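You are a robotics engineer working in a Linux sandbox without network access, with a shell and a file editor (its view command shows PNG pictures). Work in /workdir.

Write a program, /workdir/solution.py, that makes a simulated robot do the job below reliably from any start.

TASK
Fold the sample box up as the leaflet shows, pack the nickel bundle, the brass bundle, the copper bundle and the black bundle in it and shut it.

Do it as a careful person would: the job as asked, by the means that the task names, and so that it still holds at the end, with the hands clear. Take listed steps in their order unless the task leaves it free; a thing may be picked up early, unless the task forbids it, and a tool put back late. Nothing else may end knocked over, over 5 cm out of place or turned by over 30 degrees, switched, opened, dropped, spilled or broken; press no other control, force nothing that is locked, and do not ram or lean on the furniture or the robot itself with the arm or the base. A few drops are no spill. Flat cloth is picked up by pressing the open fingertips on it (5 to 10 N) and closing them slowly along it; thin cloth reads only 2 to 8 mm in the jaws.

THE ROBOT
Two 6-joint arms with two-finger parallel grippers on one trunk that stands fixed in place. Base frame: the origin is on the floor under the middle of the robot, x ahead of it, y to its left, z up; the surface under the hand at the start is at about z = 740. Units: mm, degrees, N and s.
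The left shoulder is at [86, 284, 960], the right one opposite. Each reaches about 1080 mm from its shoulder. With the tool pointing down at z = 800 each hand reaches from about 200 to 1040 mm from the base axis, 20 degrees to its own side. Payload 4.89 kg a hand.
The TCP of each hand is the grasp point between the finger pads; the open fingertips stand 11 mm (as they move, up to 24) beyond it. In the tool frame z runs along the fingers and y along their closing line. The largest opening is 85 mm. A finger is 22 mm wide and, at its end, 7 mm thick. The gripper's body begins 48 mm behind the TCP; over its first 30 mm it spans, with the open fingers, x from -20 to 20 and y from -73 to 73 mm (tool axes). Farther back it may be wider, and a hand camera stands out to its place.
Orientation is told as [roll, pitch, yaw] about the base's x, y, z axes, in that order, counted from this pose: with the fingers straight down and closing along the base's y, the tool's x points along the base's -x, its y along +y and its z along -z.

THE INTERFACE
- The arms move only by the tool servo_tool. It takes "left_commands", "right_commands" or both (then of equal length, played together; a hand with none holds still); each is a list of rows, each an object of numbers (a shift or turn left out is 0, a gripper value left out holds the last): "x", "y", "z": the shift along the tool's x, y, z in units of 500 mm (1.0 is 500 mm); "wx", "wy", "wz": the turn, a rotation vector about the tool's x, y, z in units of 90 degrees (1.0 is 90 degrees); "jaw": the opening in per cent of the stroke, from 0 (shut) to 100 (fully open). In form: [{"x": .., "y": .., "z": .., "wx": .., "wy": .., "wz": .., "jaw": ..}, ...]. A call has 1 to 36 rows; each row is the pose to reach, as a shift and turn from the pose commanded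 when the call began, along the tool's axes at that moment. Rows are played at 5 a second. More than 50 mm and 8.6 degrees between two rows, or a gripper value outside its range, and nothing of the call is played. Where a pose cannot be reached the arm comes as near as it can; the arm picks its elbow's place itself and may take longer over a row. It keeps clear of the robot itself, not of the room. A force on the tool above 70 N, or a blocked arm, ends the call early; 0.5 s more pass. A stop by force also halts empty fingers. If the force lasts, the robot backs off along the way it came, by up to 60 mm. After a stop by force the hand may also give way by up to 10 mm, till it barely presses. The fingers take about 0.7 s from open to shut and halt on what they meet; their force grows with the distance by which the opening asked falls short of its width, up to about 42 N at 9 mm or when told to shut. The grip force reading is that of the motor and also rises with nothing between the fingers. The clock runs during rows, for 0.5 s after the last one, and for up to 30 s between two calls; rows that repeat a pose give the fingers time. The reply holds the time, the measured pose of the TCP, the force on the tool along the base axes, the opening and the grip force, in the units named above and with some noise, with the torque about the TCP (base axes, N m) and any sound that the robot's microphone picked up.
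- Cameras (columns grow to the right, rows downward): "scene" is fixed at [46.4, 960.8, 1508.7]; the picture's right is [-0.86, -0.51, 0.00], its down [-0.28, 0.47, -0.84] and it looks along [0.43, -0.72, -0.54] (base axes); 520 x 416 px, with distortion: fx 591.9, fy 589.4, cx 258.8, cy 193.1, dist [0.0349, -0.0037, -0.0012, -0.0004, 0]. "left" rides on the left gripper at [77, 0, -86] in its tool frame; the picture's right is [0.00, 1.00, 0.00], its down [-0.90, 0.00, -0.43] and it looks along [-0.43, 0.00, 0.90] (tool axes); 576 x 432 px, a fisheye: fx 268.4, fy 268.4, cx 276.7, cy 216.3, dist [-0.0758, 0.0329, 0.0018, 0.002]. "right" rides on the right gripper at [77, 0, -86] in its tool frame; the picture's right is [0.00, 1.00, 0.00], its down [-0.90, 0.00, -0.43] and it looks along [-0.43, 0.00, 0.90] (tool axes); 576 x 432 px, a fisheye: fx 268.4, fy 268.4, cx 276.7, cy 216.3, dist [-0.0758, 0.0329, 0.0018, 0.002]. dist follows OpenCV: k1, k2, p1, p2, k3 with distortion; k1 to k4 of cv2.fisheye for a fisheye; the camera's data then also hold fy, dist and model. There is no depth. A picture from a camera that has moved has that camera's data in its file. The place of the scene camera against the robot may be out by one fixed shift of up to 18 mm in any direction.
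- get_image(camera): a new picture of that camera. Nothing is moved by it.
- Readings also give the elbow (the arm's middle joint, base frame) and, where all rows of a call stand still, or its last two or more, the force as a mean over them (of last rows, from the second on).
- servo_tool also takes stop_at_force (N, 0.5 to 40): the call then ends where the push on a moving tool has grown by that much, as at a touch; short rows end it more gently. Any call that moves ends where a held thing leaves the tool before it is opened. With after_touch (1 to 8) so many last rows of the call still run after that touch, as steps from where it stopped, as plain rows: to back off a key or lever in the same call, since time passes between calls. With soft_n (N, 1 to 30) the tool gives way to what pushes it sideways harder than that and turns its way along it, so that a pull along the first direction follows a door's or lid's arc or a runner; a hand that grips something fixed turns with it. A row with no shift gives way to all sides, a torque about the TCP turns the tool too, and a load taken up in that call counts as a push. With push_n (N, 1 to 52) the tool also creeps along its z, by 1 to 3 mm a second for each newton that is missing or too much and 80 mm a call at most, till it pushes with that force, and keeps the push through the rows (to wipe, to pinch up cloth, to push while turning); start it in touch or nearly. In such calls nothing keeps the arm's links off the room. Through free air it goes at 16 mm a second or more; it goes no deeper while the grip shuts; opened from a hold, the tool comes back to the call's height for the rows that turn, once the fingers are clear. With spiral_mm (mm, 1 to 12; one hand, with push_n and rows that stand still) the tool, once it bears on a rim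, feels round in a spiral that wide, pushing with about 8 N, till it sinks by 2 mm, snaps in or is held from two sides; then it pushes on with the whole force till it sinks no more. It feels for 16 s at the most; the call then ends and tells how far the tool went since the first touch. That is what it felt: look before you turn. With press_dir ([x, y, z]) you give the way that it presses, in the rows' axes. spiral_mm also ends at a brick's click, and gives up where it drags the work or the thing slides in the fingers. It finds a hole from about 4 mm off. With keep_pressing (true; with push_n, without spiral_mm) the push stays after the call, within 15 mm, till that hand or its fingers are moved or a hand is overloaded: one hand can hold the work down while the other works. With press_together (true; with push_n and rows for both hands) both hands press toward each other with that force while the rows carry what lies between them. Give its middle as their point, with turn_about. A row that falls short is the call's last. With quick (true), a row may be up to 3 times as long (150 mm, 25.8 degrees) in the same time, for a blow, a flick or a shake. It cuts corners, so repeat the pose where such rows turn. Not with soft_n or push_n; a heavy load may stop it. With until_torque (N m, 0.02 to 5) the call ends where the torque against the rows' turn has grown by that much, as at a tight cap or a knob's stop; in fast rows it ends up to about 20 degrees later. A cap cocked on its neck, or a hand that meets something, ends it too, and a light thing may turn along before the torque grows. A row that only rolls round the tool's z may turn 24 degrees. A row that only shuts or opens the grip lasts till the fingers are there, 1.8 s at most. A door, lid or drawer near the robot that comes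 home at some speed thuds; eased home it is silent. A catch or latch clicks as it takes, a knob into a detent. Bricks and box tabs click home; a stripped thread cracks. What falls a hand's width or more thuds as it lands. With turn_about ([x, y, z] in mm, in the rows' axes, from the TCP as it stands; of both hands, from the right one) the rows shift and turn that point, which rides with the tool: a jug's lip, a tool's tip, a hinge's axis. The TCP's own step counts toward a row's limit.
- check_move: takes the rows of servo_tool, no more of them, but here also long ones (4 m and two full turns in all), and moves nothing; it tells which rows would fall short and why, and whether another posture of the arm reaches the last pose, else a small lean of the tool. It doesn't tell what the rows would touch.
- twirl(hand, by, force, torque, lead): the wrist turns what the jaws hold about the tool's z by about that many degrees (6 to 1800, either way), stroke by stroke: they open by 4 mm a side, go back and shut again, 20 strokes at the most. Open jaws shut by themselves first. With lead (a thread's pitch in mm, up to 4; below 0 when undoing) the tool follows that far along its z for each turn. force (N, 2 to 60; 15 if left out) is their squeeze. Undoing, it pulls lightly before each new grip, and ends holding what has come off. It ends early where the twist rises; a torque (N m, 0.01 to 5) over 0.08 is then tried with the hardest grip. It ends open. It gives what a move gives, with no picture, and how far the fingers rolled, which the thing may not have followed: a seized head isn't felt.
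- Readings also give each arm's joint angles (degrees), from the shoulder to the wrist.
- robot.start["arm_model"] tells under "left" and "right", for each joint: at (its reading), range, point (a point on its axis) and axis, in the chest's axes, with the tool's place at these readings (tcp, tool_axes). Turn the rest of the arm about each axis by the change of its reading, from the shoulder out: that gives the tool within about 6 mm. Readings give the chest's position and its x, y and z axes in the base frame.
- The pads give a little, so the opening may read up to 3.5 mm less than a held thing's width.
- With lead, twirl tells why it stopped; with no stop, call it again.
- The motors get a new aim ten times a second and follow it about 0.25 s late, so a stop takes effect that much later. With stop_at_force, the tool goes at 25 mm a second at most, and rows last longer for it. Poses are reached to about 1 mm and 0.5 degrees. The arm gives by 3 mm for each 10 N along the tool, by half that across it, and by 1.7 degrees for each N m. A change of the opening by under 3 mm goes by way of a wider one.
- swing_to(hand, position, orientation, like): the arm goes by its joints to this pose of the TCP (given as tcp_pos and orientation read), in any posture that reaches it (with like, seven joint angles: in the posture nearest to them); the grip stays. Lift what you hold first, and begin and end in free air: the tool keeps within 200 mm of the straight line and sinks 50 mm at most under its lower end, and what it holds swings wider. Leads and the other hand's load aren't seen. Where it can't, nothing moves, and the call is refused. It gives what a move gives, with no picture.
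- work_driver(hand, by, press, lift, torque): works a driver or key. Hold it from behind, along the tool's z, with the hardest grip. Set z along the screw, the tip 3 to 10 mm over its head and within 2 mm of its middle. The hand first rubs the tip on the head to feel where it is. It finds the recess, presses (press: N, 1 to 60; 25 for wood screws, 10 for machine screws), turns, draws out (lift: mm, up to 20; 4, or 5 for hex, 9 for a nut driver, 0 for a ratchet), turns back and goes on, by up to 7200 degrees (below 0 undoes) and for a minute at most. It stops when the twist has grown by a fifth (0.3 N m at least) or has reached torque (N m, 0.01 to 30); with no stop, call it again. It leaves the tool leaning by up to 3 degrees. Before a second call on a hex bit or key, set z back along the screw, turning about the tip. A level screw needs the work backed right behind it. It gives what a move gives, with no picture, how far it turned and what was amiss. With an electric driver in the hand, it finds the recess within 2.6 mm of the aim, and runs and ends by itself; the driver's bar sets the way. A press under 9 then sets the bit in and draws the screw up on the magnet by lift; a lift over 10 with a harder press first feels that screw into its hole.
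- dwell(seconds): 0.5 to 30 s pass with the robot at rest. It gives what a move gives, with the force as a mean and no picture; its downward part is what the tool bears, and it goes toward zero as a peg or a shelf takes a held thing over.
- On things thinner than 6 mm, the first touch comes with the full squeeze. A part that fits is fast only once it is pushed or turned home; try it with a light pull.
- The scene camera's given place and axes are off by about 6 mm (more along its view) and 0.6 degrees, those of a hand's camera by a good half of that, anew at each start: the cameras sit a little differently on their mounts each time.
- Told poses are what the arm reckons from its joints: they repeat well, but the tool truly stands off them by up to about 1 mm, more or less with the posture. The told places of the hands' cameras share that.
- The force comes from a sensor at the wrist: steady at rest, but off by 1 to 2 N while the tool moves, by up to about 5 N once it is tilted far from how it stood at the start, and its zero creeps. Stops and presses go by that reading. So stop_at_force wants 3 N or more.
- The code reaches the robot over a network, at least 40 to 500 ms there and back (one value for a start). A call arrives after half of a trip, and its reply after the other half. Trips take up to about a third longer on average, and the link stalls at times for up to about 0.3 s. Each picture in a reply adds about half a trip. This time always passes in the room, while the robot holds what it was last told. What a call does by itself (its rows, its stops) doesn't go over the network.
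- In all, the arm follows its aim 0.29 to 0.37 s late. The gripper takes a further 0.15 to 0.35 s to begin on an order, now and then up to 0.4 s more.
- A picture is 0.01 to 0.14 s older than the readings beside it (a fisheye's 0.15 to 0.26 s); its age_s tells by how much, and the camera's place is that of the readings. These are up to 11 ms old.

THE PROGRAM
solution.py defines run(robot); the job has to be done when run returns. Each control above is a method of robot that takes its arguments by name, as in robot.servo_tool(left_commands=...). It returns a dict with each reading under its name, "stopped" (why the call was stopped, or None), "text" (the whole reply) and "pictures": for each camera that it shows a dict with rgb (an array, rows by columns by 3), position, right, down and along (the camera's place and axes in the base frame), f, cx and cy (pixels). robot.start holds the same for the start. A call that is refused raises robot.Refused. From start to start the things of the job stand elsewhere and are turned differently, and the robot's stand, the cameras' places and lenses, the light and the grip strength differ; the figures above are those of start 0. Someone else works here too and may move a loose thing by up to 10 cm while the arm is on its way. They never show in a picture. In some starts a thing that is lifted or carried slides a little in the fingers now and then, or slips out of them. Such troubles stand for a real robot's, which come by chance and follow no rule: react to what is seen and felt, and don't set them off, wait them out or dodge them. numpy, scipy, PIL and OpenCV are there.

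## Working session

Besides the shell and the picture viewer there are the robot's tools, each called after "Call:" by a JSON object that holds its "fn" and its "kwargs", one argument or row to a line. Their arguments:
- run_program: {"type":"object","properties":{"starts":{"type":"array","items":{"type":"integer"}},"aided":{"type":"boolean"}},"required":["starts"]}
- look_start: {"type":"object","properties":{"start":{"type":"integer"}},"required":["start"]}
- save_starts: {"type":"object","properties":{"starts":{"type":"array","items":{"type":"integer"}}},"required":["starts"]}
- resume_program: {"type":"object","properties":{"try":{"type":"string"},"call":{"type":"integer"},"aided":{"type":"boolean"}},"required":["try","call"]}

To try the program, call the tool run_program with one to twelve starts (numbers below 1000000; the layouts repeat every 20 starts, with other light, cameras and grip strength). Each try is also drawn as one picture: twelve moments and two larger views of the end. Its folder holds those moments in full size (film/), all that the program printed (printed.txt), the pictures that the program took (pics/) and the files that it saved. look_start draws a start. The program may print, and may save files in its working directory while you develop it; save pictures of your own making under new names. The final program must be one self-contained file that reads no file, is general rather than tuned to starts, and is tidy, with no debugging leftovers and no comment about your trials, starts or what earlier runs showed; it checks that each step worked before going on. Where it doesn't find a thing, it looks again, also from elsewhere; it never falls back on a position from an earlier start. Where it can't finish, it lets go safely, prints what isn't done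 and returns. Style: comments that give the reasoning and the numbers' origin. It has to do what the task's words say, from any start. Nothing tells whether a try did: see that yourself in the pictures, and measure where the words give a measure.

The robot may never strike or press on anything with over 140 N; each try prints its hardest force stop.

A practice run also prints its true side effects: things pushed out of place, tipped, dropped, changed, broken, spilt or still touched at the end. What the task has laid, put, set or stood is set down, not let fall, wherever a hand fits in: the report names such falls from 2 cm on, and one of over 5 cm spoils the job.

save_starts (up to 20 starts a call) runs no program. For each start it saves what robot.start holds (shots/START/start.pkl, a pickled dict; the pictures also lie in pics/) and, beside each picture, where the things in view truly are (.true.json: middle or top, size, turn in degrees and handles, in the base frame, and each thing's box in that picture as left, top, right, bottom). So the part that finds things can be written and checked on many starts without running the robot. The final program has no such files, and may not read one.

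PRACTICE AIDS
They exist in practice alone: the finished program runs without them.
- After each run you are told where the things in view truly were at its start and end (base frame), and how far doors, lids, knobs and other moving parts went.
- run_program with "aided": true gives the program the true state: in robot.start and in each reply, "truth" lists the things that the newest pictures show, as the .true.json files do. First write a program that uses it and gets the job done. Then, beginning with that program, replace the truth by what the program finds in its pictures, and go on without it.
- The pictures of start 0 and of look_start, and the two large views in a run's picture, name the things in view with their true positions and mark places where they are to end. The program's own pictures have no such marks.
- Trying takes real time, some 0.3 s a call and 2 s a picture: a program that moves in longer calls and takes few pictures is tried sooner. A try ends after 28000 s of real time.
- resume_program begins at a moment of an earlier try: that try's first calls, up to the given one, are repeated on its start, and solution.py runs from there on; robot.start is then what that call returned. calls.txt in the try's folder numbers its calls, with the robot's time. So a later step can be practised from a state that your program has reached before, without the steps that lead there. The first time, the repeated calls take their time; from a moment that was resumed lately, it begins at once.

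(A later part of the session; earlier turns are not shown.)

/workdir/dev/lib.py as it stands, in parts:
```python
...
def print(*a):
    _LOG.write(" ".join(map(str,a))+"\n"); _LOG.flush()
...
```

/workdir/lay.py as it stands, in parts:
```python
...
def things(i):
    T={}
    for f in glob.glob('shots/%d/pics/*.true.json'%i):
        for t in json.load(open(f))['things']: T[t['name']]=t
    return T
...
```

```bash
cd /workdir; cat dev/prim.py; cat dev/mk; cat L M
```

```text
K=2.8
def reach(w): return 10.4+np.sqrt(57.5**2-(w/2-5.5)**2)-44
def pin(g,h,x,y,lean,n=36):
    R=axes(g.V(0,lean,-1),g.V(0,-np.sign(lean),0))
    g.quiet=1
    g.swing(h,*tip(g.P(x,y,110),R))
    g.go(h,tip(g.P(x,y,15),R),tip(g.P(x,y,7),R))
    g.quiet=0
    press(g,h,n)
def press(g,h,n=32):
    p,R=g.cmd[h]
    g.play({h:[g.cmd[h]]*6},'press',push_n=n,keep_pressing=True,press_dir=[float(v) for v in R.T@-UP])
    g.cmd[h]=(g.pose(h)[0],R); g.save()
def unpin(g,h,dy):
    p,R=g.cmd[h]; g.go(h,(p+UP*20,R),step=10,tag='unpin'); g.cmd[h]=(g.pose(h)[0],R); g.go(h,(p+UP*110,R),(p+UP*130+g.V(0,dy,0),R),step=40,tag='unpin')
def edge_lift(g,h,edge,out,L,push,upto,R=None):
    if R is None: R=axes(-UP,out)
    half=abs(R[:,0]@out)*11+abs(R[:,1]@out)*7
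    W=lambda d,z:tip(edge+out*(d+half)+UP*z,R)
    g.quiet=1
    g.swing(h,*W(7,110))
    g.go(h,W(7,6)); f0=g.force(h)
    g.go(h,W(7,-1.5),step=2,stop_at_force=3)
    z=g.cmd[h][0][2]-W(0,0)[0][2]
    g.go(h,W(-push/K*0.7,z),step=3)
    for i in range(5):
        f=(g.force(h)-f0)@out
        if f>push-1: break
        g.go(h,(g.cmd[h][0]-out*(push+0.5-f)/K,R),step=2)
    dm=(g.pose(h)[0]-W(0,0)[0])@out; dc=(g.cmd[h][0]-W(0,0)[0])@out
    print('edge z %.1f f %.1f at %.1f cmd %.1f'%(z,f,dm,dc),i)
    g.quiet=0
    r=L+dc-dm
    g.play({h:[W(dm-L+r*np.cos(t),z+r*np.sin(t)) for t in np.radians(np.arange(5,upto+1,5))]},'lift')
    return dm
def side(g,h,s,y=30,end=55,hold=5):
    R=axes(-UP,g.V(s,0,0))
    dm=edge_lift(g,h,g.P(s*120,0,0),g.V(s,0,0),43.5,14,55)
    W=lambda x,z,y=y:tip(g.P(s*(x+11+dm),y,z),R)
    g.play({h:g.line(g.cmd[h],W(128,35,0),10)+g.line(W(128,35,0),W(123,4),10)+[W(x,max(3,np.sqrt(max(43.5**2-(x-76.5)**2,0))-15)) for x in np.linspace(122,end,20)]},'push')
    g.dwell(hold)
    g.go(h,W(100,35),W(100,110),step=15,tag='rel')
def ear(g,h,sx,sy,upto=160,r=38,hold=3):
    xh=76.5+3
    def W(b,z=None,gap=0):
        b=np.radians(b); d=np.array([-np.sin(b),np.cos(b)]); n=np.array([np.cos(b),np.sin(b)])
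        c=max(0,np.cos(b))
        R=axes(g.V(-sx*0.36*c,0,-1),g.V(0,sy,0))
        p=np.array([xh,66])+r*d+n*(1.5+gap)+[7*np.clip(4*n[0],-1,1),11]
        return tip(g.P(sx*p[0],sy*p[1],z or 20-10*c),R)
    g.quiet=1
    g.swing(h,*W(0,110,18))
    g.go(h,W(0,None,18),W(0,None,4))
    g.quiet=0
    g.play({h:[W(b) for b in np.arange(0,41,8)]},'ear')
    g.play({h:[W(b) for b in np.arange(48,upto+1,8)]},'ear')
    g.dwell(hold)
    g.play({h:[W(b,gap=3) for b in np.arange(upto,69,-15)]+g.line(W(70,gap=3),W(70,100,3))},'rel')
def nudge(g,h,s,y,sy,x=72,hold=1):
    R=axes(-UP,g.V(0,sy,0))
    W=lambda x,z:tip(g.P(s*(x+7),y,z),R)
    g.quiet=1
    g.swing(h,*W(108,110))
    g.go(h,W(108,29))
    g.quiet=0
    g.go(h,W(x,29),step=6,tag='nudge')
    g.dwell(hold)
    g.go(h,W(100,29),W(100,110),step=15,tag='rel')
def tips(g,A,B,sx=1,X=0):
    A=np.array(A,float);B=np.array(B,float); d=B-A; w=np.linalg.norm(d); d/=w; c=(A+B)/2
    R=axes(g.V(0,d[1],-d[0]),g.V(sx,0,0))
    return tip(g.P(X,*c),R,reach(w))+(w/85*100,)
def fold(g,h,H,out,L,end,shift,lean=0,hold=5,push=15):
    dm=edge_lift(g,h,H+out*L,out,L,push,55)
    R0_=g.cmd[h][1]
    R=axes(-UP-lean*unit(shift+1e-9),out)
    W=lambda s,z,R=R,k=1:tip(H+shift*k+out*(s+11+dm)+UP*z,R)
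    d=L-12
    path=g.line(g.cmd[h],W(L+9,L*0.8,R0_,0),10)+g.line(W(L+9,L*0.8,R0_,0),W(L+5,5),10)
    path+=[W(L*np.cos(t)+1.5,max(4,L*np.sin(t)-11)) for t in np.radians(np.arange(15,91,7.5))]
    g.play({h:path},'push')
    g.play({h:[W(d*np.cos(t)+1.5*np.sin(t),1.5+d*np.sin(t)-1.5*np.cos(t)) for t in np.radians(np.linspace(97,end,10))]},'over')
    g.dwell(hold)
    g.play({h:[W(d*np.cos(t)+4*np.sin(t),1.5+d*np.sin(t)-4*np.cos(t)) for t in np.radians(np.linspace(end,80,6))]+g.line(W(10,d),W(15,110),20)},'rel')
def lidpose(g,th,la,d,gam,gap=0,X=0):
    e=lambda a:np.array([np.cos(np.radians(a)),np.sin(np.radians(a))])
    C=np.array([69,1.5])+43*e(th)+d*e(th+la)+(1.5+gap)*e(th+la-90)+11*e(-gam)
    return tip(g.P(X,*C),axes(g.V(0,*-e(90-gam)),g.V(0,*e(-gam))))
def wingswing(g,h,s,upto=60):
    out=rot([0,1,0],-s*12)@np.array([0,0,1.])
    z=-(out*np.cos(np.radians(45))+np.array([0,1,0])*np.sin(np.radians(45)))
    R=axes(z,[0,1,0]); c=np.array([s*72,188,1.5])+out*20
    def W(th,back=0):
        Q=rot([1,0,0],th); H=np.array([0,69,1.5])
        return tip(g.P(*(H+Q@(c-z*back-H))),g.B@Q@R)
    g.jaw(h,30)
    g.swing(h,*W(0,110))
    g.go(h,W(0,0),step=15)
    g.jaw(h,0)
    g.play({h:[W(t) for t in np.arange(3,31,3)]},'swing')
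    g.play({h:[W(t) for t in np.arange(33,upto+1,3)]},'swing')
    g.dwell(2)
    g.play({h:[W(t) for t in np.arange(upto-5,29,-5)]},'back')
    g.jaw(h,30)
    g.go(h,W(30,60),step=15,tag='out')
def pack(g,h,name,X):
    t=g.T[name+' bundle']; c=np.array(t['centre'],float); c[2]=740
    a=rot(UP,t['yaw'])@np.array([0,1,0.])
    if a@g.V(0.3,-1,0)<0: a=-a
    R=axes(-UP,a); T=reach(17)
    g.jaw(h,50)
    g.swing(h,*tip(c+UP*130,R,T))
    g.look(h)
    g.go(h,tip(c+UP*6,R,T),step=20); f0=g.force(h)
    g.jaw(h,0)
    g.go(h,tip(c+UP*130,R,T),step=25); g.dwell(0.5)
    print('weight',g.force(h)-f0,g.r[h+'_opening'],g.r[h+'_grasp_force'])
    R=axes(-UP,g.V(0,-1,0))
    g.go(h,tip(g.P(X,0,130),R,T),step=35,turn=8)
    g.go(h,tip(g.P(X,0,32),R,T),step=25)
    g.look(h)
    g.go(h,tip(g.P(X,0,7),R,T),step=4,stop_at_force=4)
    g.jaw(h,21.5/.85)
    g.go(h,tip(g.P(X,0,130),R,T),step=20)
    t=g.T[name+' bundle']; print(name,(np.array(t['centre'])-g.o)@g.B,t['yaw'])
def pack2(g,h,name,X,via=None):
    t=g.T[name+' bundle']; c=np.array(t['centre'],float); c[2]=740
    a=rot(UP,t['yaw'])@np.array([0,1,0.])
    if a@g.V(0.3,-1,0)<0: a=-a
    R=axes(-UP,a); T=reach(17)
    g.quiet=1
    p,Q=g.cmd[h]
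    g.go(h,(np.r_[p[:2],990],Q),tip(c+UP*220,R,T),tip(c+UP*100,R,T)+(45,),tip(c+UP*7.5,R,T),step=35)
    g.jaw(h,0)
    R2=axes(-UP,g.V(0,-1,0)); x=X if via is None else via
    g.go(h,tip(c+UP*220,R,T),tip(g.P(x,-10,220),R2,T),tip(g.P(x,0,40),R2,T),step=35,turn=8)
    g.quiet=0
    if via is not None:
        g.go(h,tip(g.P(x,0,13.5),R2,T),tip(g.P(X-2,0,13.5),R2,T),tip(g.P(X,0,13.5),R2,T),step=5)
    g.go(h,tip(g.P(X,0,8),R2,T),step=4,stop_at_force=4)
    g.jaw(h,21.5/.85)
    g.go(h,tip(g.P(X,0,130),R2,T),step=20)
    for n in('nickel','brass','copper','black'):
        t=g.T[n+' bundle']; print(n,(np.array(t['centre'])-g.o)@g.B,t['yaw'])

def span(g,th,la,d,w=75,gap=0,back=None):
    e=lambda a:np.array([np.cos(np.radians(a)),np.sin(np.radians(a))])
    B=np.array([69,1.5])+43*e(th)+d*e(th+la)+(1.5+gap)*e(th+la-90)
    if back is None: back=55
    if back<70: A=B+w*e(-back)
    else: A=np.array([back,B[1]-np.sqrt(w*w-(back-B[0])**2)])
    return tips(g,B,A)
#!/bin/bash
cd /workdir/dev
if [ "$1" = "-r" ]; then d=$(ls -d /workdir/runs/$2_*); H="RESUME=('$d/state.pkl',$3)"; shift 3; else H="RESUME=None"; fi
(echo "$H"; cat lib.py "$@") > ../solution.py
#!/bin/bash
d=$(ls -d /workdir/runs/*/ | sort | tail -1); echo $d; cat $d/log.txt $d/printed.txt
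#!/usr/bin/env python3
import sys,glob,os
from PIL import Image
d=sorted(glob.glob('/workdir/runs/*/'))[-1]
a=sys.argv[1:]
if a and a[0].startswith('@'): d=glob.glob('/workdir/runs/%s_*/'%a[0][1:])[0]; a=a[1:]
fs=[f for f in sorted(glob.glob(d+'pics/*.png')) if not os.path.basename(f).startswith('000')]
if a: fs=[fs[int(i)] for i in a]
n=min(3,len(fs)); W=Image.new('RGB',(576*n,432*((len(fs)+n-1)//n)))
for i,p in enumerate(fs): W.paste(Image.open(p),((i%n)*576,(i//n)*432)); print(os.path.basename(p))
W.save('/workdir/pics/t.png')
```

```bash
cd /workdir; for e in 4 6 7 9 10 11 13 16 17 18; do echo "== e$e"; cat dev/e$e.py; done; cat cam.py lay.py
```

```text
== e4
def run(robot):
    g=Rig(robot); g.frame()
    g.play({'left':[g.cmd['left']+(0,)],'right':[g.cmd['right']+(0,)]})
    pin(g,'left',0,-25,0.65)
    side(g,'right',-1)
    side(g,'right',1)
    g.frame()
    ear(g,'right',1,1,160)
    ear(g,'right',-1,1,160)
    g.look('left')
    unpin(g,'left',-150)
    g.frame()
    pin(g,'right',0,25,-0.6)
    ear(g,'left',1,-1,160)
    ear(g,'left',-1,-1,160)
    g.look('scene'); g.look('left'); g.look('right')
    g.frame()
    edge_lift(g,'left',g.P(0,-160,0),g.V(0,-1,0),91,6,55)
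    p,R=g.cmd['left']; g.go('left',(p+g.V(0,-60,0),R))
== e6
def run(robot):
    g=Rig(robot); g.frame()
    h='left'
    nudge(g,h,1,-30,-1); nudge(g,h,-1,-30,-1)
    dm=edge_lift(g,h,g.P(0,-160,0),g.V(0,-1,0),46,13,45)
    R=g.cmd[h][1]
    W=lambda y,z:tip(g.P(0,y-11,z),R)
    for y,z in ((-138,33),(-128,34),(-118,35),(-108,34),(-98,30),(-91,23),(-87,15)):
        g.go(h,W(y,z),step=4,tag='%d,%d'%(y,z))
    g.dwell(4); g.look('left')
    g.go(h,W(-100,35),W(-135,45),step=8,tag='rel')
    g.look('left'); g.look('right')
== e7
def run(robot):
    g=Rig(robot); g.frame()
    h='left'
    dm=edge_lift(g,h,g.P(0,-120.5,0),g.V(0,-1,0),51,12,50)
    R=g.cmd[h][1]
    W=lambda y,z:tip(g.P(0,y-11,z),R)
    g.go(h,W(-130,36),W(-125,15),step=10,tag='rel')
    for y,z in ((-100,15),(-85,22),(-75,25),(-70,25)):
        g.go(h,W(y,z),step=4,tag='%d,%d'%(y,z))
    g.dwell(4); g.look('right')
    g.go(h,W(-120,25),W(-125,100),step=12,tag='rel')
    g.look('left'); g.look('right')
== e9
def run(robot):
    g=Rig(robot); g.frame()
    h='left'; X=38
    c,s=np.cos(np.radians(40)),np.sin(np.radians(40))
    W=lambda y,z,w=65:tips(g,(y,z),(y+w*c,z+w*s),1,X)
    g.jaw(h,65/85*100)
    g.swing(h,*W(-150,85)[:2])
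    g.go(h,W(-94,18),step=15)
    g.go(h,W(-80,21),W(-70,22),step=4,tag='b')
    path=[]
    for dl,hy,hz,az in ((5,-68,51.4,22),(20,-67.5,51,21),(35,-67,50.5,20),(50,-66,50,19),(65,-65,50,19),(78,-63.5,49,19),(90,-62,48,18)):
        t=np.radians(dl); B=np.array([hy,hz])+30*np.array([np.cos(t),-np.sin(t)])+1.5*np.array([np.sin(t),np.cos(t)])
        for i in range(2):
            if g.go(h,tips(g,(-70.5,az),B,1,X),step=5,tag='roll%d'%dl): break
    g.jaw(h,0)
    g.both=1
    unpin(g,'right',0)
    R=axes(g.V(0.3,-0.3,-1),g.V(-1,0,0))
    g.swing('right',*tip(g.P(-45,-65,85),R))
    g.look('left'); g.look('right'); g.look('scene')
    g.go('right',tip(g.P(-45,-65,60),R))
    g.go('right',tip(g.P(-45,-65,44),R),step=3,stop_at_force=5)
    p=g.cmd['right'][0]
    for d in (4,8,12): g.go('right',(p-UP*d,R),step=2,tag='d%d'%d)
    g.jaw(h,9)
    g.go('right',(p-UP*16,R),step=2,tag='d16')
    g.jaw(h,30)
    g.go('right',(p+UP*30,R),(p+UP*60+g.V(0,100,0),R),step=15,tag='up')
    p,R=g.cmd[h]
    g.go(h,(p+UP*60,R),step=15,tag='up')
    g.look('left'); g.look('right')
== e10
def run(robot):
    g=Rig(robot); g.frame()
    g.jaw('left',0)
    p,R=g.cmd['right']; g.go('right',(g.P(0,300,160),R),step=45)
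    g.sync('left')
    pin(g,'left',0,165,0.5)
    g.frame()
    fold(g,'right',g.P(72,175,0),g.V(1,0,0),35.5,178,g.V(0,25,0),0.25)
    g.frame()
    fold(g,'right',g.P(-72,175,0),g.V(-1,0,0),35.5,178,g.V(0,25,0),0.25)
    g.frame()
    fold(g,'right',g.P(0,240,0),g.V(0,1,0),36,178,g.V(0,0,0),0,hold=8)
    g.look('left'); g.look('right'); g.look('scene')
== e11
def drag(g,h,at,d,turn=0,n=10):
    R=axes(-UP,g.V(1,0,0)); T=reach(60)
    g.jaw(h,60/.85)
    g.swing(h,*tip(at+UP*100,R,T))
    g.go(h,tip(at+UP*15,R,T),tip(at+UP*6,R,T))
    g.play({h:[g.cmd[h]]*4},'press',push_n=n)
    g.sync(h); p=g.cmd[h][0]
    g.go(h,(p+d,rot(UP,turn)@R),step=6,turn=3,push_n=n,tag='drag')
    g.cmd[h]=(g.pose(h)[0],g.cmd[h][1])
    p,R=g.cmd[h]; g.go(h,(p+UP*100,R),tag='up')
    g.sync(h)
    g.jaw(h,0)
def run(robot):
    g=Rig(robot); g.frame()
    g.go('right',(g.P(0,300,200),g.cmd['right'][1]),step=45)
    unpin(g,'left',0)
    drag(g,'left',g.P(0,165,0),np.array([-25,0,0.]))
    g.frame()
    pin(g,'left',0,165,0.5)
    g.frame()
    fold(g,'right',g.P(-72,175,0),g.V(-1,0,0),35.5,178,g.V(0,25,0),0.25)
    g.frame()
    fold(g,'right',g.P(0,240,0),g.V(0,1,0),36,178,g.V(0,0,0),0,hold=8)
    g.look('left'); g.look('right'); g.look('scene')
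== e13
def run(robot):
    g=Rig(robot); g.frame(); h='right'
    g.both=0
    wingswing(g,h,-1)
    g.jaw(h,0)
    g.look('scene')
    p,R=g.cmd[h]
    g.go(h,(p+g.V(0,120,20),R),lidpose(g,22,0,190,35),lidpose(g,22,0,115,35),tag='under')
    for th,la,d in ((40,0,112),(60,0,105),(80,0,100),(90,3,100),(90,15,100),(90,28,100)):
        g.go(h,lidpose(g,th,la,d,35),step=8,tag='%d,%d'%(th,la))
    g.look('scene')
    g.dwell(6)
    g.go(h,lidpose(g,80,10,100,35),lidpose(g,45,5,100,35),step=15,tag='rel')
    g.look('scene'); g.look('left')
    unpin(g,'left',-60)
== e16
def run(robot):
    g=Rig(robot); g.frame(); h='right'
    fold(g,'right',g.P(0,240,0),g.V(0,1,0),36,100,g.V(0,0,0),0,hold=0.5)
    unpin(g,'left',-60)
    pin(g,'left',0,-10,0.5)
    g.frame()
    g.quiet=1
    wingswing(g,h,-1)
    g.jaw(h,0)
    p,R=g.cmd[h]
    g.go(h,(p+g.V(0,120,20),R),lidpose(g,22,0,190,35),lidpose(g,22,0,115,35),tag='under')
    g.quiet=0
    g.go(h,*[lidpose(g,th,la,d,35) for th,la,d in ((40,0,112),(60,0,105),(80,0,100),(90,3,100),(90,25,100))],step=10,tag='raise')
    g.dwell(4)
    g.go(h,lidpose(g,80,10,100,35),lidpose(g,45,5,100,35),step=15,tag='rel')
    p,R=g.cmd[h]
    g.go(h,(p+g.V(0,150,100),R),step=40)
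    unpin(g,'left',-60)
    g.frame()
    for n,X,via in(('nickel',-44,None),('brass',-20,-5),('copper',44,None),('black',12,None)):
        pack2(g,'left',n,X,via)
    g.look('left'); g.frame()
    g.jaw('left',0)
== e17
def run(robot):
    g=Rig(robot); g.frame(); h='right'
    for n,X,via in(('copper',44,None),('black',12,None)):
        pack2(g,'left',n,X,via)
    g.look('left'); g.frame()
    g.jaw('left',0)
    RF=axes(g.V(0,0.18,-1),g.V(0,-1,0))
    F=lambda y,z:tip(g.P(0,y-10.8,z-2),RF)
    g.go('left',F(-125,150),F(-125,70),step=30)
    g.jaw(h,75/.85)
    g.swing(h,*span(g,42,8,95,gap=25)[:2])
    g.go(h,span(g,46,10,95),span(g,70,12,95),span(g,88,20,95,back=52),span(g,89,40,90,back=45),step=10,tag='40')
    g.go(h,span(g,89,55,70,back=42),span(g,89,65,62,back=71),step=6,tag='65')
    g.look('left'); g.look('right')
    g.both=1
    g.go('left',F(-88,70),step=6)
    for y,z,la in ((-80,67,64),(-74,63,63),(-68,58,62),(-62,54,62),(-56.5,51.5,64)):
        g.play({'left':g.line(g.cmd['left'],F(y,z),n=2),h:g.line(g.cmd[h],span(g,89,la,62,back=71),n=2)},'t%d'%y)
    g.look('right')
    for la in (69,73,76,79):
        g.go(h,span(g,89,la,62,back=71),step=2,tag='%d'%la)
    g.go('left',F(-80,53),F(-120,100),step=8)
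    g.both=0
    for la in (84,90,95,100):
        g.go(h,span(g,89,la,62,back=71),step=2,tag='%d'%la)
    g.dwell(8)
    p,R=g.cmd[h]; g.go(h,(p+UP*10+g.V(0,10,0),R),step=3,tag='up'); g.go(h,(p+UP*100+g.V(0,40,0),R),step=20,tag='up')
    g.dwell(10)
    g.look('scene'); g.look('left'); g.look('right')
== e18
def run(robot):
    g=Rig(robot); g.frame(); h='right'
    RF=axes(g.V(0,0.18,-1),g.V(0,-1,0))
    F=lambda y,z:tip(g.P(0,y-10.8,z-2),RF)
    g.go(h,span(g,89,72,62,back=71),step=3,tag='72')
    g.both=1
    g.go('left',F(-90,60),step=6)
    for y,z,la in ((-82,59,72),(-76,56,71),(-69,52.5,70),(-62,50.5,69),(-55.5,50.5,69)):
        g.play({'left':g.line(g.cmd['left'],F(y,z),n=2),h:g.line(g.cmd[h],span(g,89,la,62,back=71),n=2)},'t%d'%y)
    g.look('right')
    for la in (73,77,80):
        g.go(h,span(g,89,la,62,back=71),step=2,tag='%d'%la)
    g.go('left',F(-80,53),F(-120,100),step=8)
    g.both=0
    for la in (84,90,95,100):
        g.go(h,span(g,89,la,62,back=71),step=2,tag='%d'%la)
    g.dwell(8)
    p,R=g.cmd[h]; g.go(h,(p+UP*10+g.V(0,10,0),R),step=3,tag='up'); g.go(h,(p+UP*100+g.V(0,40,0),R),step=20,tag='up')
    g.dwell(10)
    g.look('scene'); g.look('left'); g.look('right')
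import numpy as np, cv2, json
from PIL import Image
def load(p):
    c=json.load(open(p+'.json')); c['rgb']=np.array(Image.open(p+'.png').convert('RGB')); return c
def project(c,P):
    P=np.asarray(P,float); d=P-np.asarray(c['position'])
    x=d@np.asarray(c['right']);y=d@np.asarray(c['down']);z=d@np.asarray(c['along'])
    k=c['dist']
    if c['model']=='fisheye':
        r=np.hypot(x,y); t=np.arctan2(r,z); t2=t*t
        td=t*(1+t2*(k[0]+t2*(k[1]+t2*(k[2]+t2*k[3])))); s=td/np.maximum(r,1e-9)
        u,v=x*s,y*s
    else:
        a,b=x/z,y/z; r2=a*a+b*b; g=1+r2*(k[0]+r2*(k[1]+r2*k[4]))
        u=a*g+2*k[2]*a*b+k[3]*(r2+2*a*a); v=b*g+k[2]*(r2+2*b*b)+2*k[3]*a*b
    return np.stack([c['cx']+c['f']*u,c['cy']+c['fy']*v],-1)
def plane(c,o,ex,ey,xr,yr,s):
    xs=np.arange(xr[0],xr[1],1/s); ys=np.arange(yr[1],yr[0],-1/s)
    X,Y=np.meshgrid(xs,ys)
    P=np.asarray(o,float)+X[...,None]*np.asarray(ex,float)+Y[...,None]*np.asarray(ey,float)
    uv=project(c,P).astype(np.float32)
    return cv2.remap(c['rgb'],uv[...,0],uv[...,1],cv2.INTER_CUBIC)
import json,glob,numpy as np,cv2,pickle
from PIL import Image
from cam import *
half=[(0,-160),(26,-160),(26,-163),(58,-163),(58,-160),(71,-160),(73,-119),(77.5,-112),(77.5,-69),(79.5,-69),(79.5,-120),(108,-120),(118,-100),(120,-66),(120,66),(118,97),(108,117),(79.5,117),(79.5,69),(77,69),(77,112),(72,112),(72,120),(95,130),(107.5,157),(107.5,222),(72,234),(72,240),(67,240),(55,276),(0,276)]
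OUT=np.array(half+[(-x,y) for x,y in half[::-1]])
def things(i):
    T={}
    for f in glob.glob('shots/%d/pics/*.true.json'%i):
        for t in json.load(open(f))['things']: T[t['name']]=t
    return T
def R2(a): a=np.radians(a); return np.array([[np.cos(a),-np.sin(a)],[np.sin(a),np.cos(a)]])
if __name__=='__main__':
  W=Image.new('RGB',(4*450,5*330))
  for i in range(20):
    T=things(i); acc=None
    ims=[]
    for c in('scene','left','right'):
        C=load('shots/%d/pics/000_%s'%(i,c)); ims.append(plane(C,(0,0,740),(0,-1,0),(1,0,0),(-450,450),(120,780),0.5))
    im=ims[0].copy()
    px=lambda P:np.c_[(-P[:,1]+450)*.5,(780-P[:,0])*.5].round().astype(np.int32)
    b=T['sample box']; cv2.polylines(im,[px(OUT@R2(b['yaw']).T+b['centre'][:2])],True,(255,0,0),1)
    for n in('nickel','brass','copper','black'):
        t=T[n+' bundle']; cv2.polylines(im,[px(np.array([(-8.5,-43),(8.5,-43),(8.5,43),(-8.5,43)])@R2(t['yaw']).T+t['centre'][:2])],True,(0,255,0),1)
    cv2.putText(im,str(i),(5,25),0,0.9,(255,255,0),2)
    W.paste(Image.fromarray(im),(i%4*450,i//4*330))
  W.save('pics/t.png')
```

```bash
cd /workdir; ./M @029; ls runs/029_start14 runs/029_start14/film; ./L
```

```text
301_right.png
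315_scene.png
316_left.png
317_right.png
runs/029_start14:
calls.txt
film
film.png
log.txt
pics
printed.txt
solution.py
state.pkl

runs/029_start14/film:
00_479s.png
01_479s.png
02_506s.png
03_506s.png
04_535s.png
05_535s.png
06_570s.png
07_570s.png
08_584s.png
09_584s.png
10_585s.png
11_585s.png
/workdir/runs/029_start14/
#238 538s/63 72 | R e(0.1,0.3,0.4) F(-2.3,2.3,2.3) j76 | LS=88 RS=88 LBE=90 RBE=90 WT=79 BW=91 LID=69 LW=101 RW=101 FLAP=54 box=399,61,741,y-179,t0  
#239 541s/66 go | L e(0.5,-0.8,-1.9) F(0.7,-0.0,0.3) j0 | R e(0.1,0.4,0.7) F(-1.6,2.2,1.4) j76 | FW=89 IW=100  
#240 542s/67 t-82 | L e(0.6,-0.7,-1.8) F(-0.1,-0.5,0.3) j0 | R e(0.1,0.4,0.7) F(-1.7,2.5,1.5) j76 |   
#241 543s/69 t-76 | L e(0.4,-0.6,-2.0) F(-0.1,-0.7,0.1) j0 | R e(-0.0,0.4,0.2) F(-1.3,2.1,1.2) j76 | BW=90 LID=68 FLAP=55  
#242 544s/71 t-69 | L e(0.9,-1.0,-1.6) F(-0.3,-2.9,0.6) j0 | R e(-0.0,0.5,0.9) F(-0.6,4.2,3.0) j76 | LID=67 FLAP=70  
#243 546s/73 t-62 | L e(1.0,-0.1,-1.8) F(0.8,-3.3,0.5) j0 | R e(-0.3,0.5,1.3) F(-0.7,4.3,2.7) j76 | LID=66 FLAP=84  
#244 547s/75 t-55 | L e(0.8,-1.6,-1.8) F(-0.1,-5.0,0.2) j0 | R e(-0.1,0.8,2.0) F(-0.4,4.9,5.0) j76 | LBE=89 RBE=89 FW=90 BW=89 FLAP=92  
#245 look right RFE=90
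#246 549s/79 73 | L e(0.9,-1.3,-1.8) F(0.0,-3.7,0.1) j0 | R e(-0.0,0.9,2.6) F(-0.1,5.3,6.9) j76 | LBE=90 RBE=90 BW=90 LID=68 FLAP=98  
#247 550s/82 77 | L e(1.0,-1.1,-1.7) F(0.1,-3.3,0.5) j0 | R e(-0.0,1.3,2.1) F(-1.1,4.9,5.1) j76 | BW=91 LID=71 FLAP=104  
#248 551s/84 80 | L e(0.9,-0.8,-1.7) F(-0.4,-3.5,0.7) j0 | R e(-0.1,0.8,1.5) F(-0.4,4.2,4.4) j76 | LID=75 FLAP=105  
#249 554s/89 go | L e(1.2,-0.3,-1.7) F(0.1,-0.5,0.5) j0 | R e(-0.2,0.5,0.8) F(-0.6,4.0,2.6) j76 | LID=76 FLAP=97  
#250 556s/90 84 | R e(-0.1,0.4,0.9) F(-1.5,3.5,2.2) j76 | LID=80 FLAP=96  
#251 557s/93 90 | R e(-0.5,0.1,0.8) F(0.3,2.8,2.8) j76 | LS=89 RS=89 BW=90 LID=86 FLAP=93  
#252 559s/95 95 | R e(-0.3,0.2,1.3) F(-1.0,0.9,6.3) j76 | LID=90 FLAP=90  
#253 561s/98 100 | R e(-0.5,0.5,5.1) F(-1.6,3.6,14.3) j78 | WT=78 LID=92 FLAP=88  
#254 570s/111 dwell | BW=89 LID=93 FLAP=87  
#255 571s/114 up | R e(-0.1,-7.7,-3.0) F(-1.4,1.8,1.5) j86 | LBE=89 RBE=89 BW=88 LID=94 FLAP=86 box=399,60,741,y-179,t0 STOP in row 5 (right hand): the held thing left the tool; the comma 
#256 573s/116 up | R e(0.0,0.9,-1.0) F(-1.3,1.3,-0.3) j75 | IW=101  
#257 584s/124 dwell |   
#258 look scene 
#259 look left 
#260 look right 
```

View /workdir/runs/029_start14/film.png

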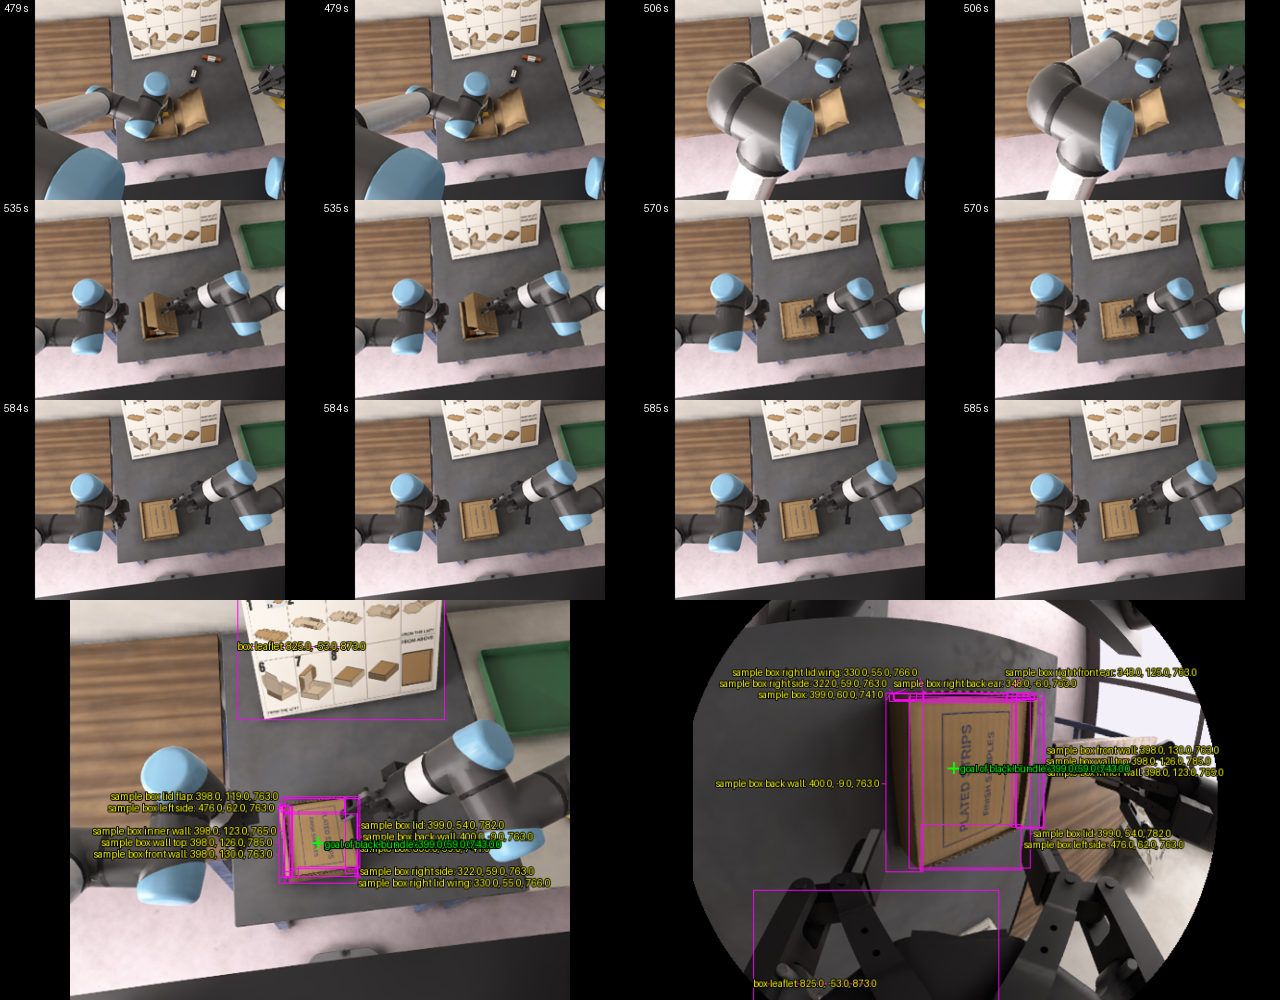

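View /workdir/pics/t.png

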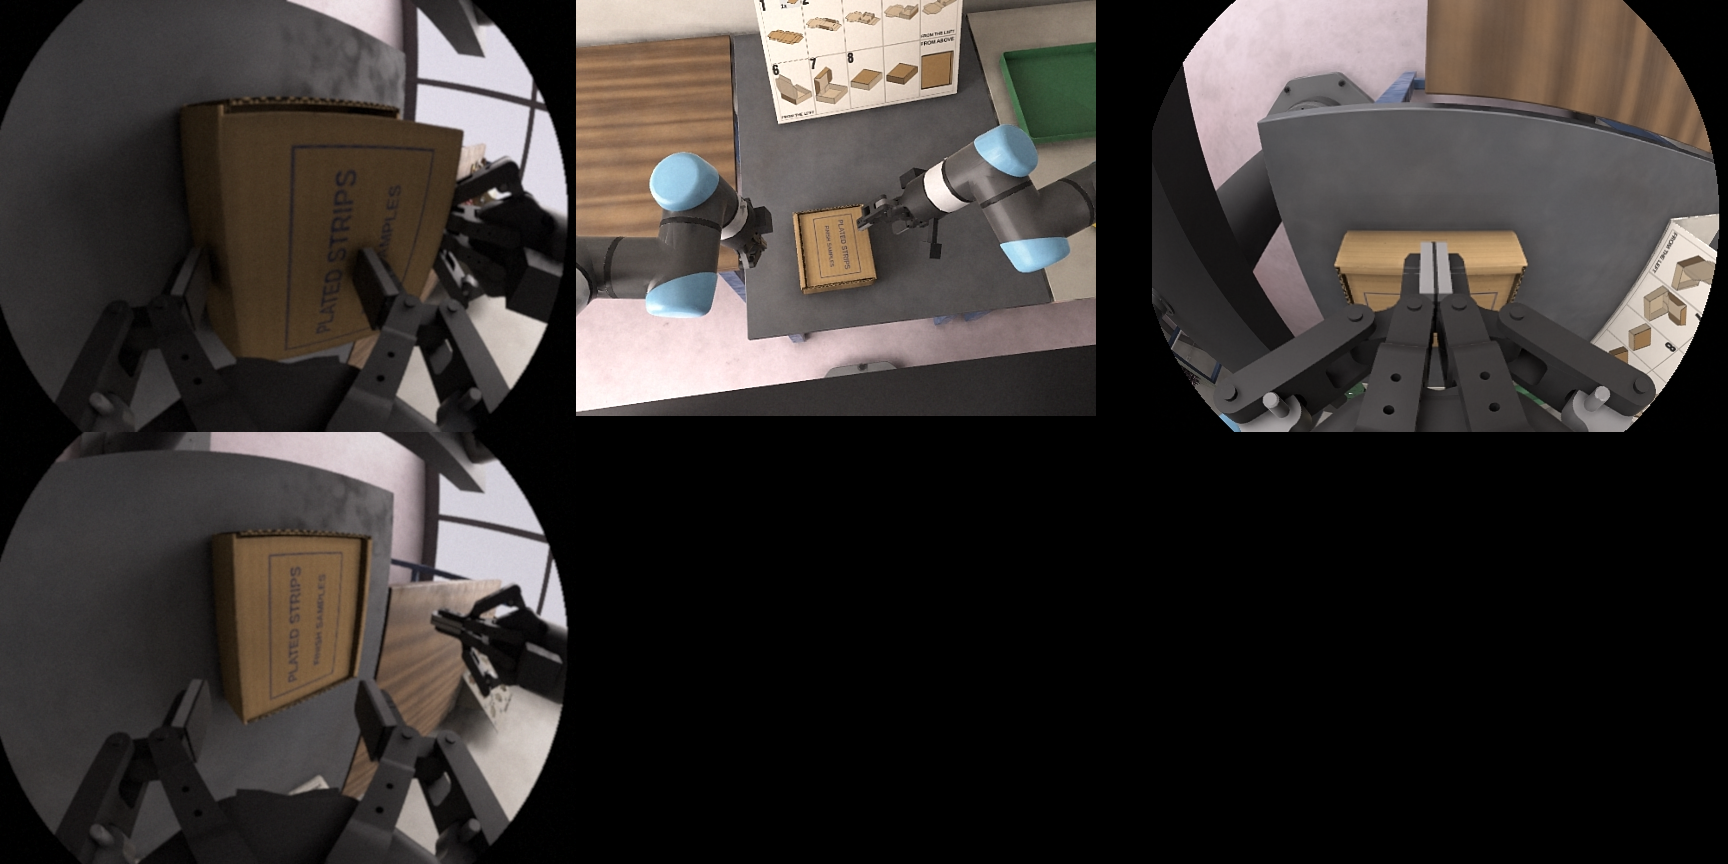

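```bash
cd /workdir; ls pics; python lay.py; cp pics/t.png pics/layouts.png; python - <<'E'
from lay import *
for i in range(20):
    T=things(i); b=T['sample box']
    print(i,b['centre'],b['yaw'],[ (n[:3],T[n+' bundle']['centre'][:2],round(T[n+' bundle']['yaw'])) for n in ('nickel','brass','copper','black')], T.get('box leaflet',{}).get('centre'),T.get('box leaflet',{}).get('yaw'))
print(T.keys())
print(T['box leaflet'],T['nickel bundle'],T['sample box'],T['sample box lid'])
E
```

```text
all_left.png
all_right.png
all_scene.png
blank.png
leaf009.png
leaf011.png
leaf013.png
t.png
0 [458.0, -19.0, 741.0] -35.0 [('nic', [695.0, 134.0], 13), ('bra', [644.0, 275.0], -3), ('cop', [718.0, -100.0], 3), ('bla', [636.0, -118.0], -45)] None None
1 [464.0, -105.0, 741.0] -21.0 [('nic', [689.0, 156.0], 87), ('bra', [673.0, 67.0], 37), ('cop', [654.0, -177.0], 77), ('bla', [631.0, -284.0], -102)] None None
2 [441.0, 5.0, 741.0] 176.0 [('nic', [536.0, 225.0], -155), ('bra', [590.0, 111.0], -145), ('cop', [600.0, -64.0], 160), ('bla', [555.0, -167.0], 28)] [778.0, -35.0, 873.0] -88.0
3 [343.0, 58.0, 741.0] 8.0 [('nic', [507.0, 214.0], -140), ('bra', [538.0, -18.0], 57), ('cop', [554.0, -268.0], -124), ('bla', [496.0, -168.0], -22)] [747.0, 39.0, 873.0] -97.0
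4 [363.0, 173.0, 741.0] 177.0 [('nic', [571.0, 245.0], 24), ('bra', [544.0, 133.0], -30), ('cop', [531.0, -67.0], -25), ('bla', [585.0, -39.0], -178)] [734.0, 85.0, 873.0] -86.0
5 [342.0, 21.0, 741.0] 159.0 [('nic', [520.0, 228.0], -73), ('bra', [549.0, 56.0], 57), ('cop', [545.0, -91.0], -178), ('bla', [524.0, -238.0], -126)] [761.0, -27.0, 873.0] -74.0
6 [383.0, -55.0, 741.0] 179.0 [('nic', [600.0, 191.0], 63), ('bra', [575.0, 21.0], 100), ('cop', [580.0, -63.0], 95), ('bla', [545.0, -246.0], -124)] [768.0, -41.0, 873.0] -87.0
7 [463.0, 38.0, 741.0] -174.0 [('nic', [704.0, 108.0], -179), ('bra', [687.0, -34.0], -136), ('cop', [636.0, -275.0], -148), ('bla', [665.0, -164.0], -178)] [865.0, -107.0, 873.0] -86.0
8 [397.0, 156.0, 741.0] -171.0 [('nic', [610.0, 283.0], 72), ('bra', [592.0, 197.0], 24), ('cop', [584.0, -35.0], -34), ('bla', [565.0, -181.0], -125)] [805.0, 112.0, 873.0] -90.0
9 [453.0, 95.0, 741.0] -160.0 [('nic', [662.0, 274.0], -50), ('bra', [707.0, 31.0], 83), ('cop', [667.0, -75.0], -170), ('bla', [633.0, -191.0], -36)] None None
10 [455.0, 182.0, 741.0] 172.0 [('nic', [668.0, 4.0], 179), ('bra', [632.0, 128.0], -63), ('cop', [583.0, -46.0], 29), ('bla', [616.0, -153.0], -43)] None None
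11 [336.0, 80.0, 741.0] -175.0 [('nic', [538.0, 266.0], 164), ('bra', [577.0, 124.0], 112), ('cop', [522.0, -17.0], -43), ('bla', [545.0, -126.0], -115)] [770.0, 1.0, 873.0] -79.0
12 [398.0, -57.0, 741.0] 158.0 [('nic', [514.0, 191.0], -156), ('bra', [639.0, 70.0], 176), ('cop', [664.0, -49.0], -65), ('bla', [618.0, -213.0], 66)] None None
13 [446.0, -1.0, 741.0] 153.0 [('nic', [673.0, 295.0], 77), ('bra', [676.0, 54.0], 164), ('cop', [646.0, -51.0], -164), ('bla', [590.0, -180.0], -20)] None None
14 [409.0, 65.0, 741.0] -180.0 [('nic', [597.0, 134.0], 169), ('bra', [594.0, -41.0], 129), ('cop', [669.0, -220.0], 159), ('bla', [597.0, -122.0], 66)] [825.0, -53.0, 873.0] -85.0
15 [365.0, -40.0, 741.0] 157.0 [('nic', [596.0, 188.0], -13), ('bra', [565.0, 80.0], 87), ('cop', [619.0, 1.0], -18), ('bla', [540.0, -181.0], 23)] [780.0, -44.0, 873.0] -85.0
16 [411.0, 92.0, 741.0] 160.0 [('nic', [607.0, 133.0], 121), ('bra', [584.0, -4.0], -162), ('cop', [596.0, -103.0], 77), ('bla', [565.0, -206.0], -170)] [776.0, -54.0, 873.0] -91.0
17 [323.0, -87.0, 741.0] -174.0 [('nic', [605.0, -73.0], 166), ('bra', [496.0, 109.0], 78), ('cop', [621.0, 100.0], -34), ('bla', [580.0, -174.0], 116)] [778.0, -93.0, 873.0] -90.0
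18 [331.0, -7.0, 741.0] 174.0 [('nic', [535.0, 246.0], 132), ('bra', [555.0, 40.0], -69), ('cop', [578.0, -176.0], 23), ('bla', [469.0, -243.0], 158)] [775.0, 13.0, 873.0] -81.0
19 [488.0, 83.0, 741.0] -164.0 [('nic', [688.0, 46.0], 140), ('bra', [680.0, -94.0], -148), ('cop', [653.0, 228.0], 4), ('bla', [643.0, -199.0], 112)] None None
dict_keys(['sample box', 'nickel bundle', 'sample box inside', 'brass bundle', 'copper bundle', 'black bundle', 'sample box left front ear', 'sample box inner wall', 'sample box wall top', 'sample box front wall', 'sample box left side', 'sample box right front ear', 'sample box left back ear', 'sample box lid flap', 'sample box right side', 'sample box back wall'])Traceback (most recent call last):
  File "<stdin>", line 6, in <module>
KeyError: 'box leaflet'
```

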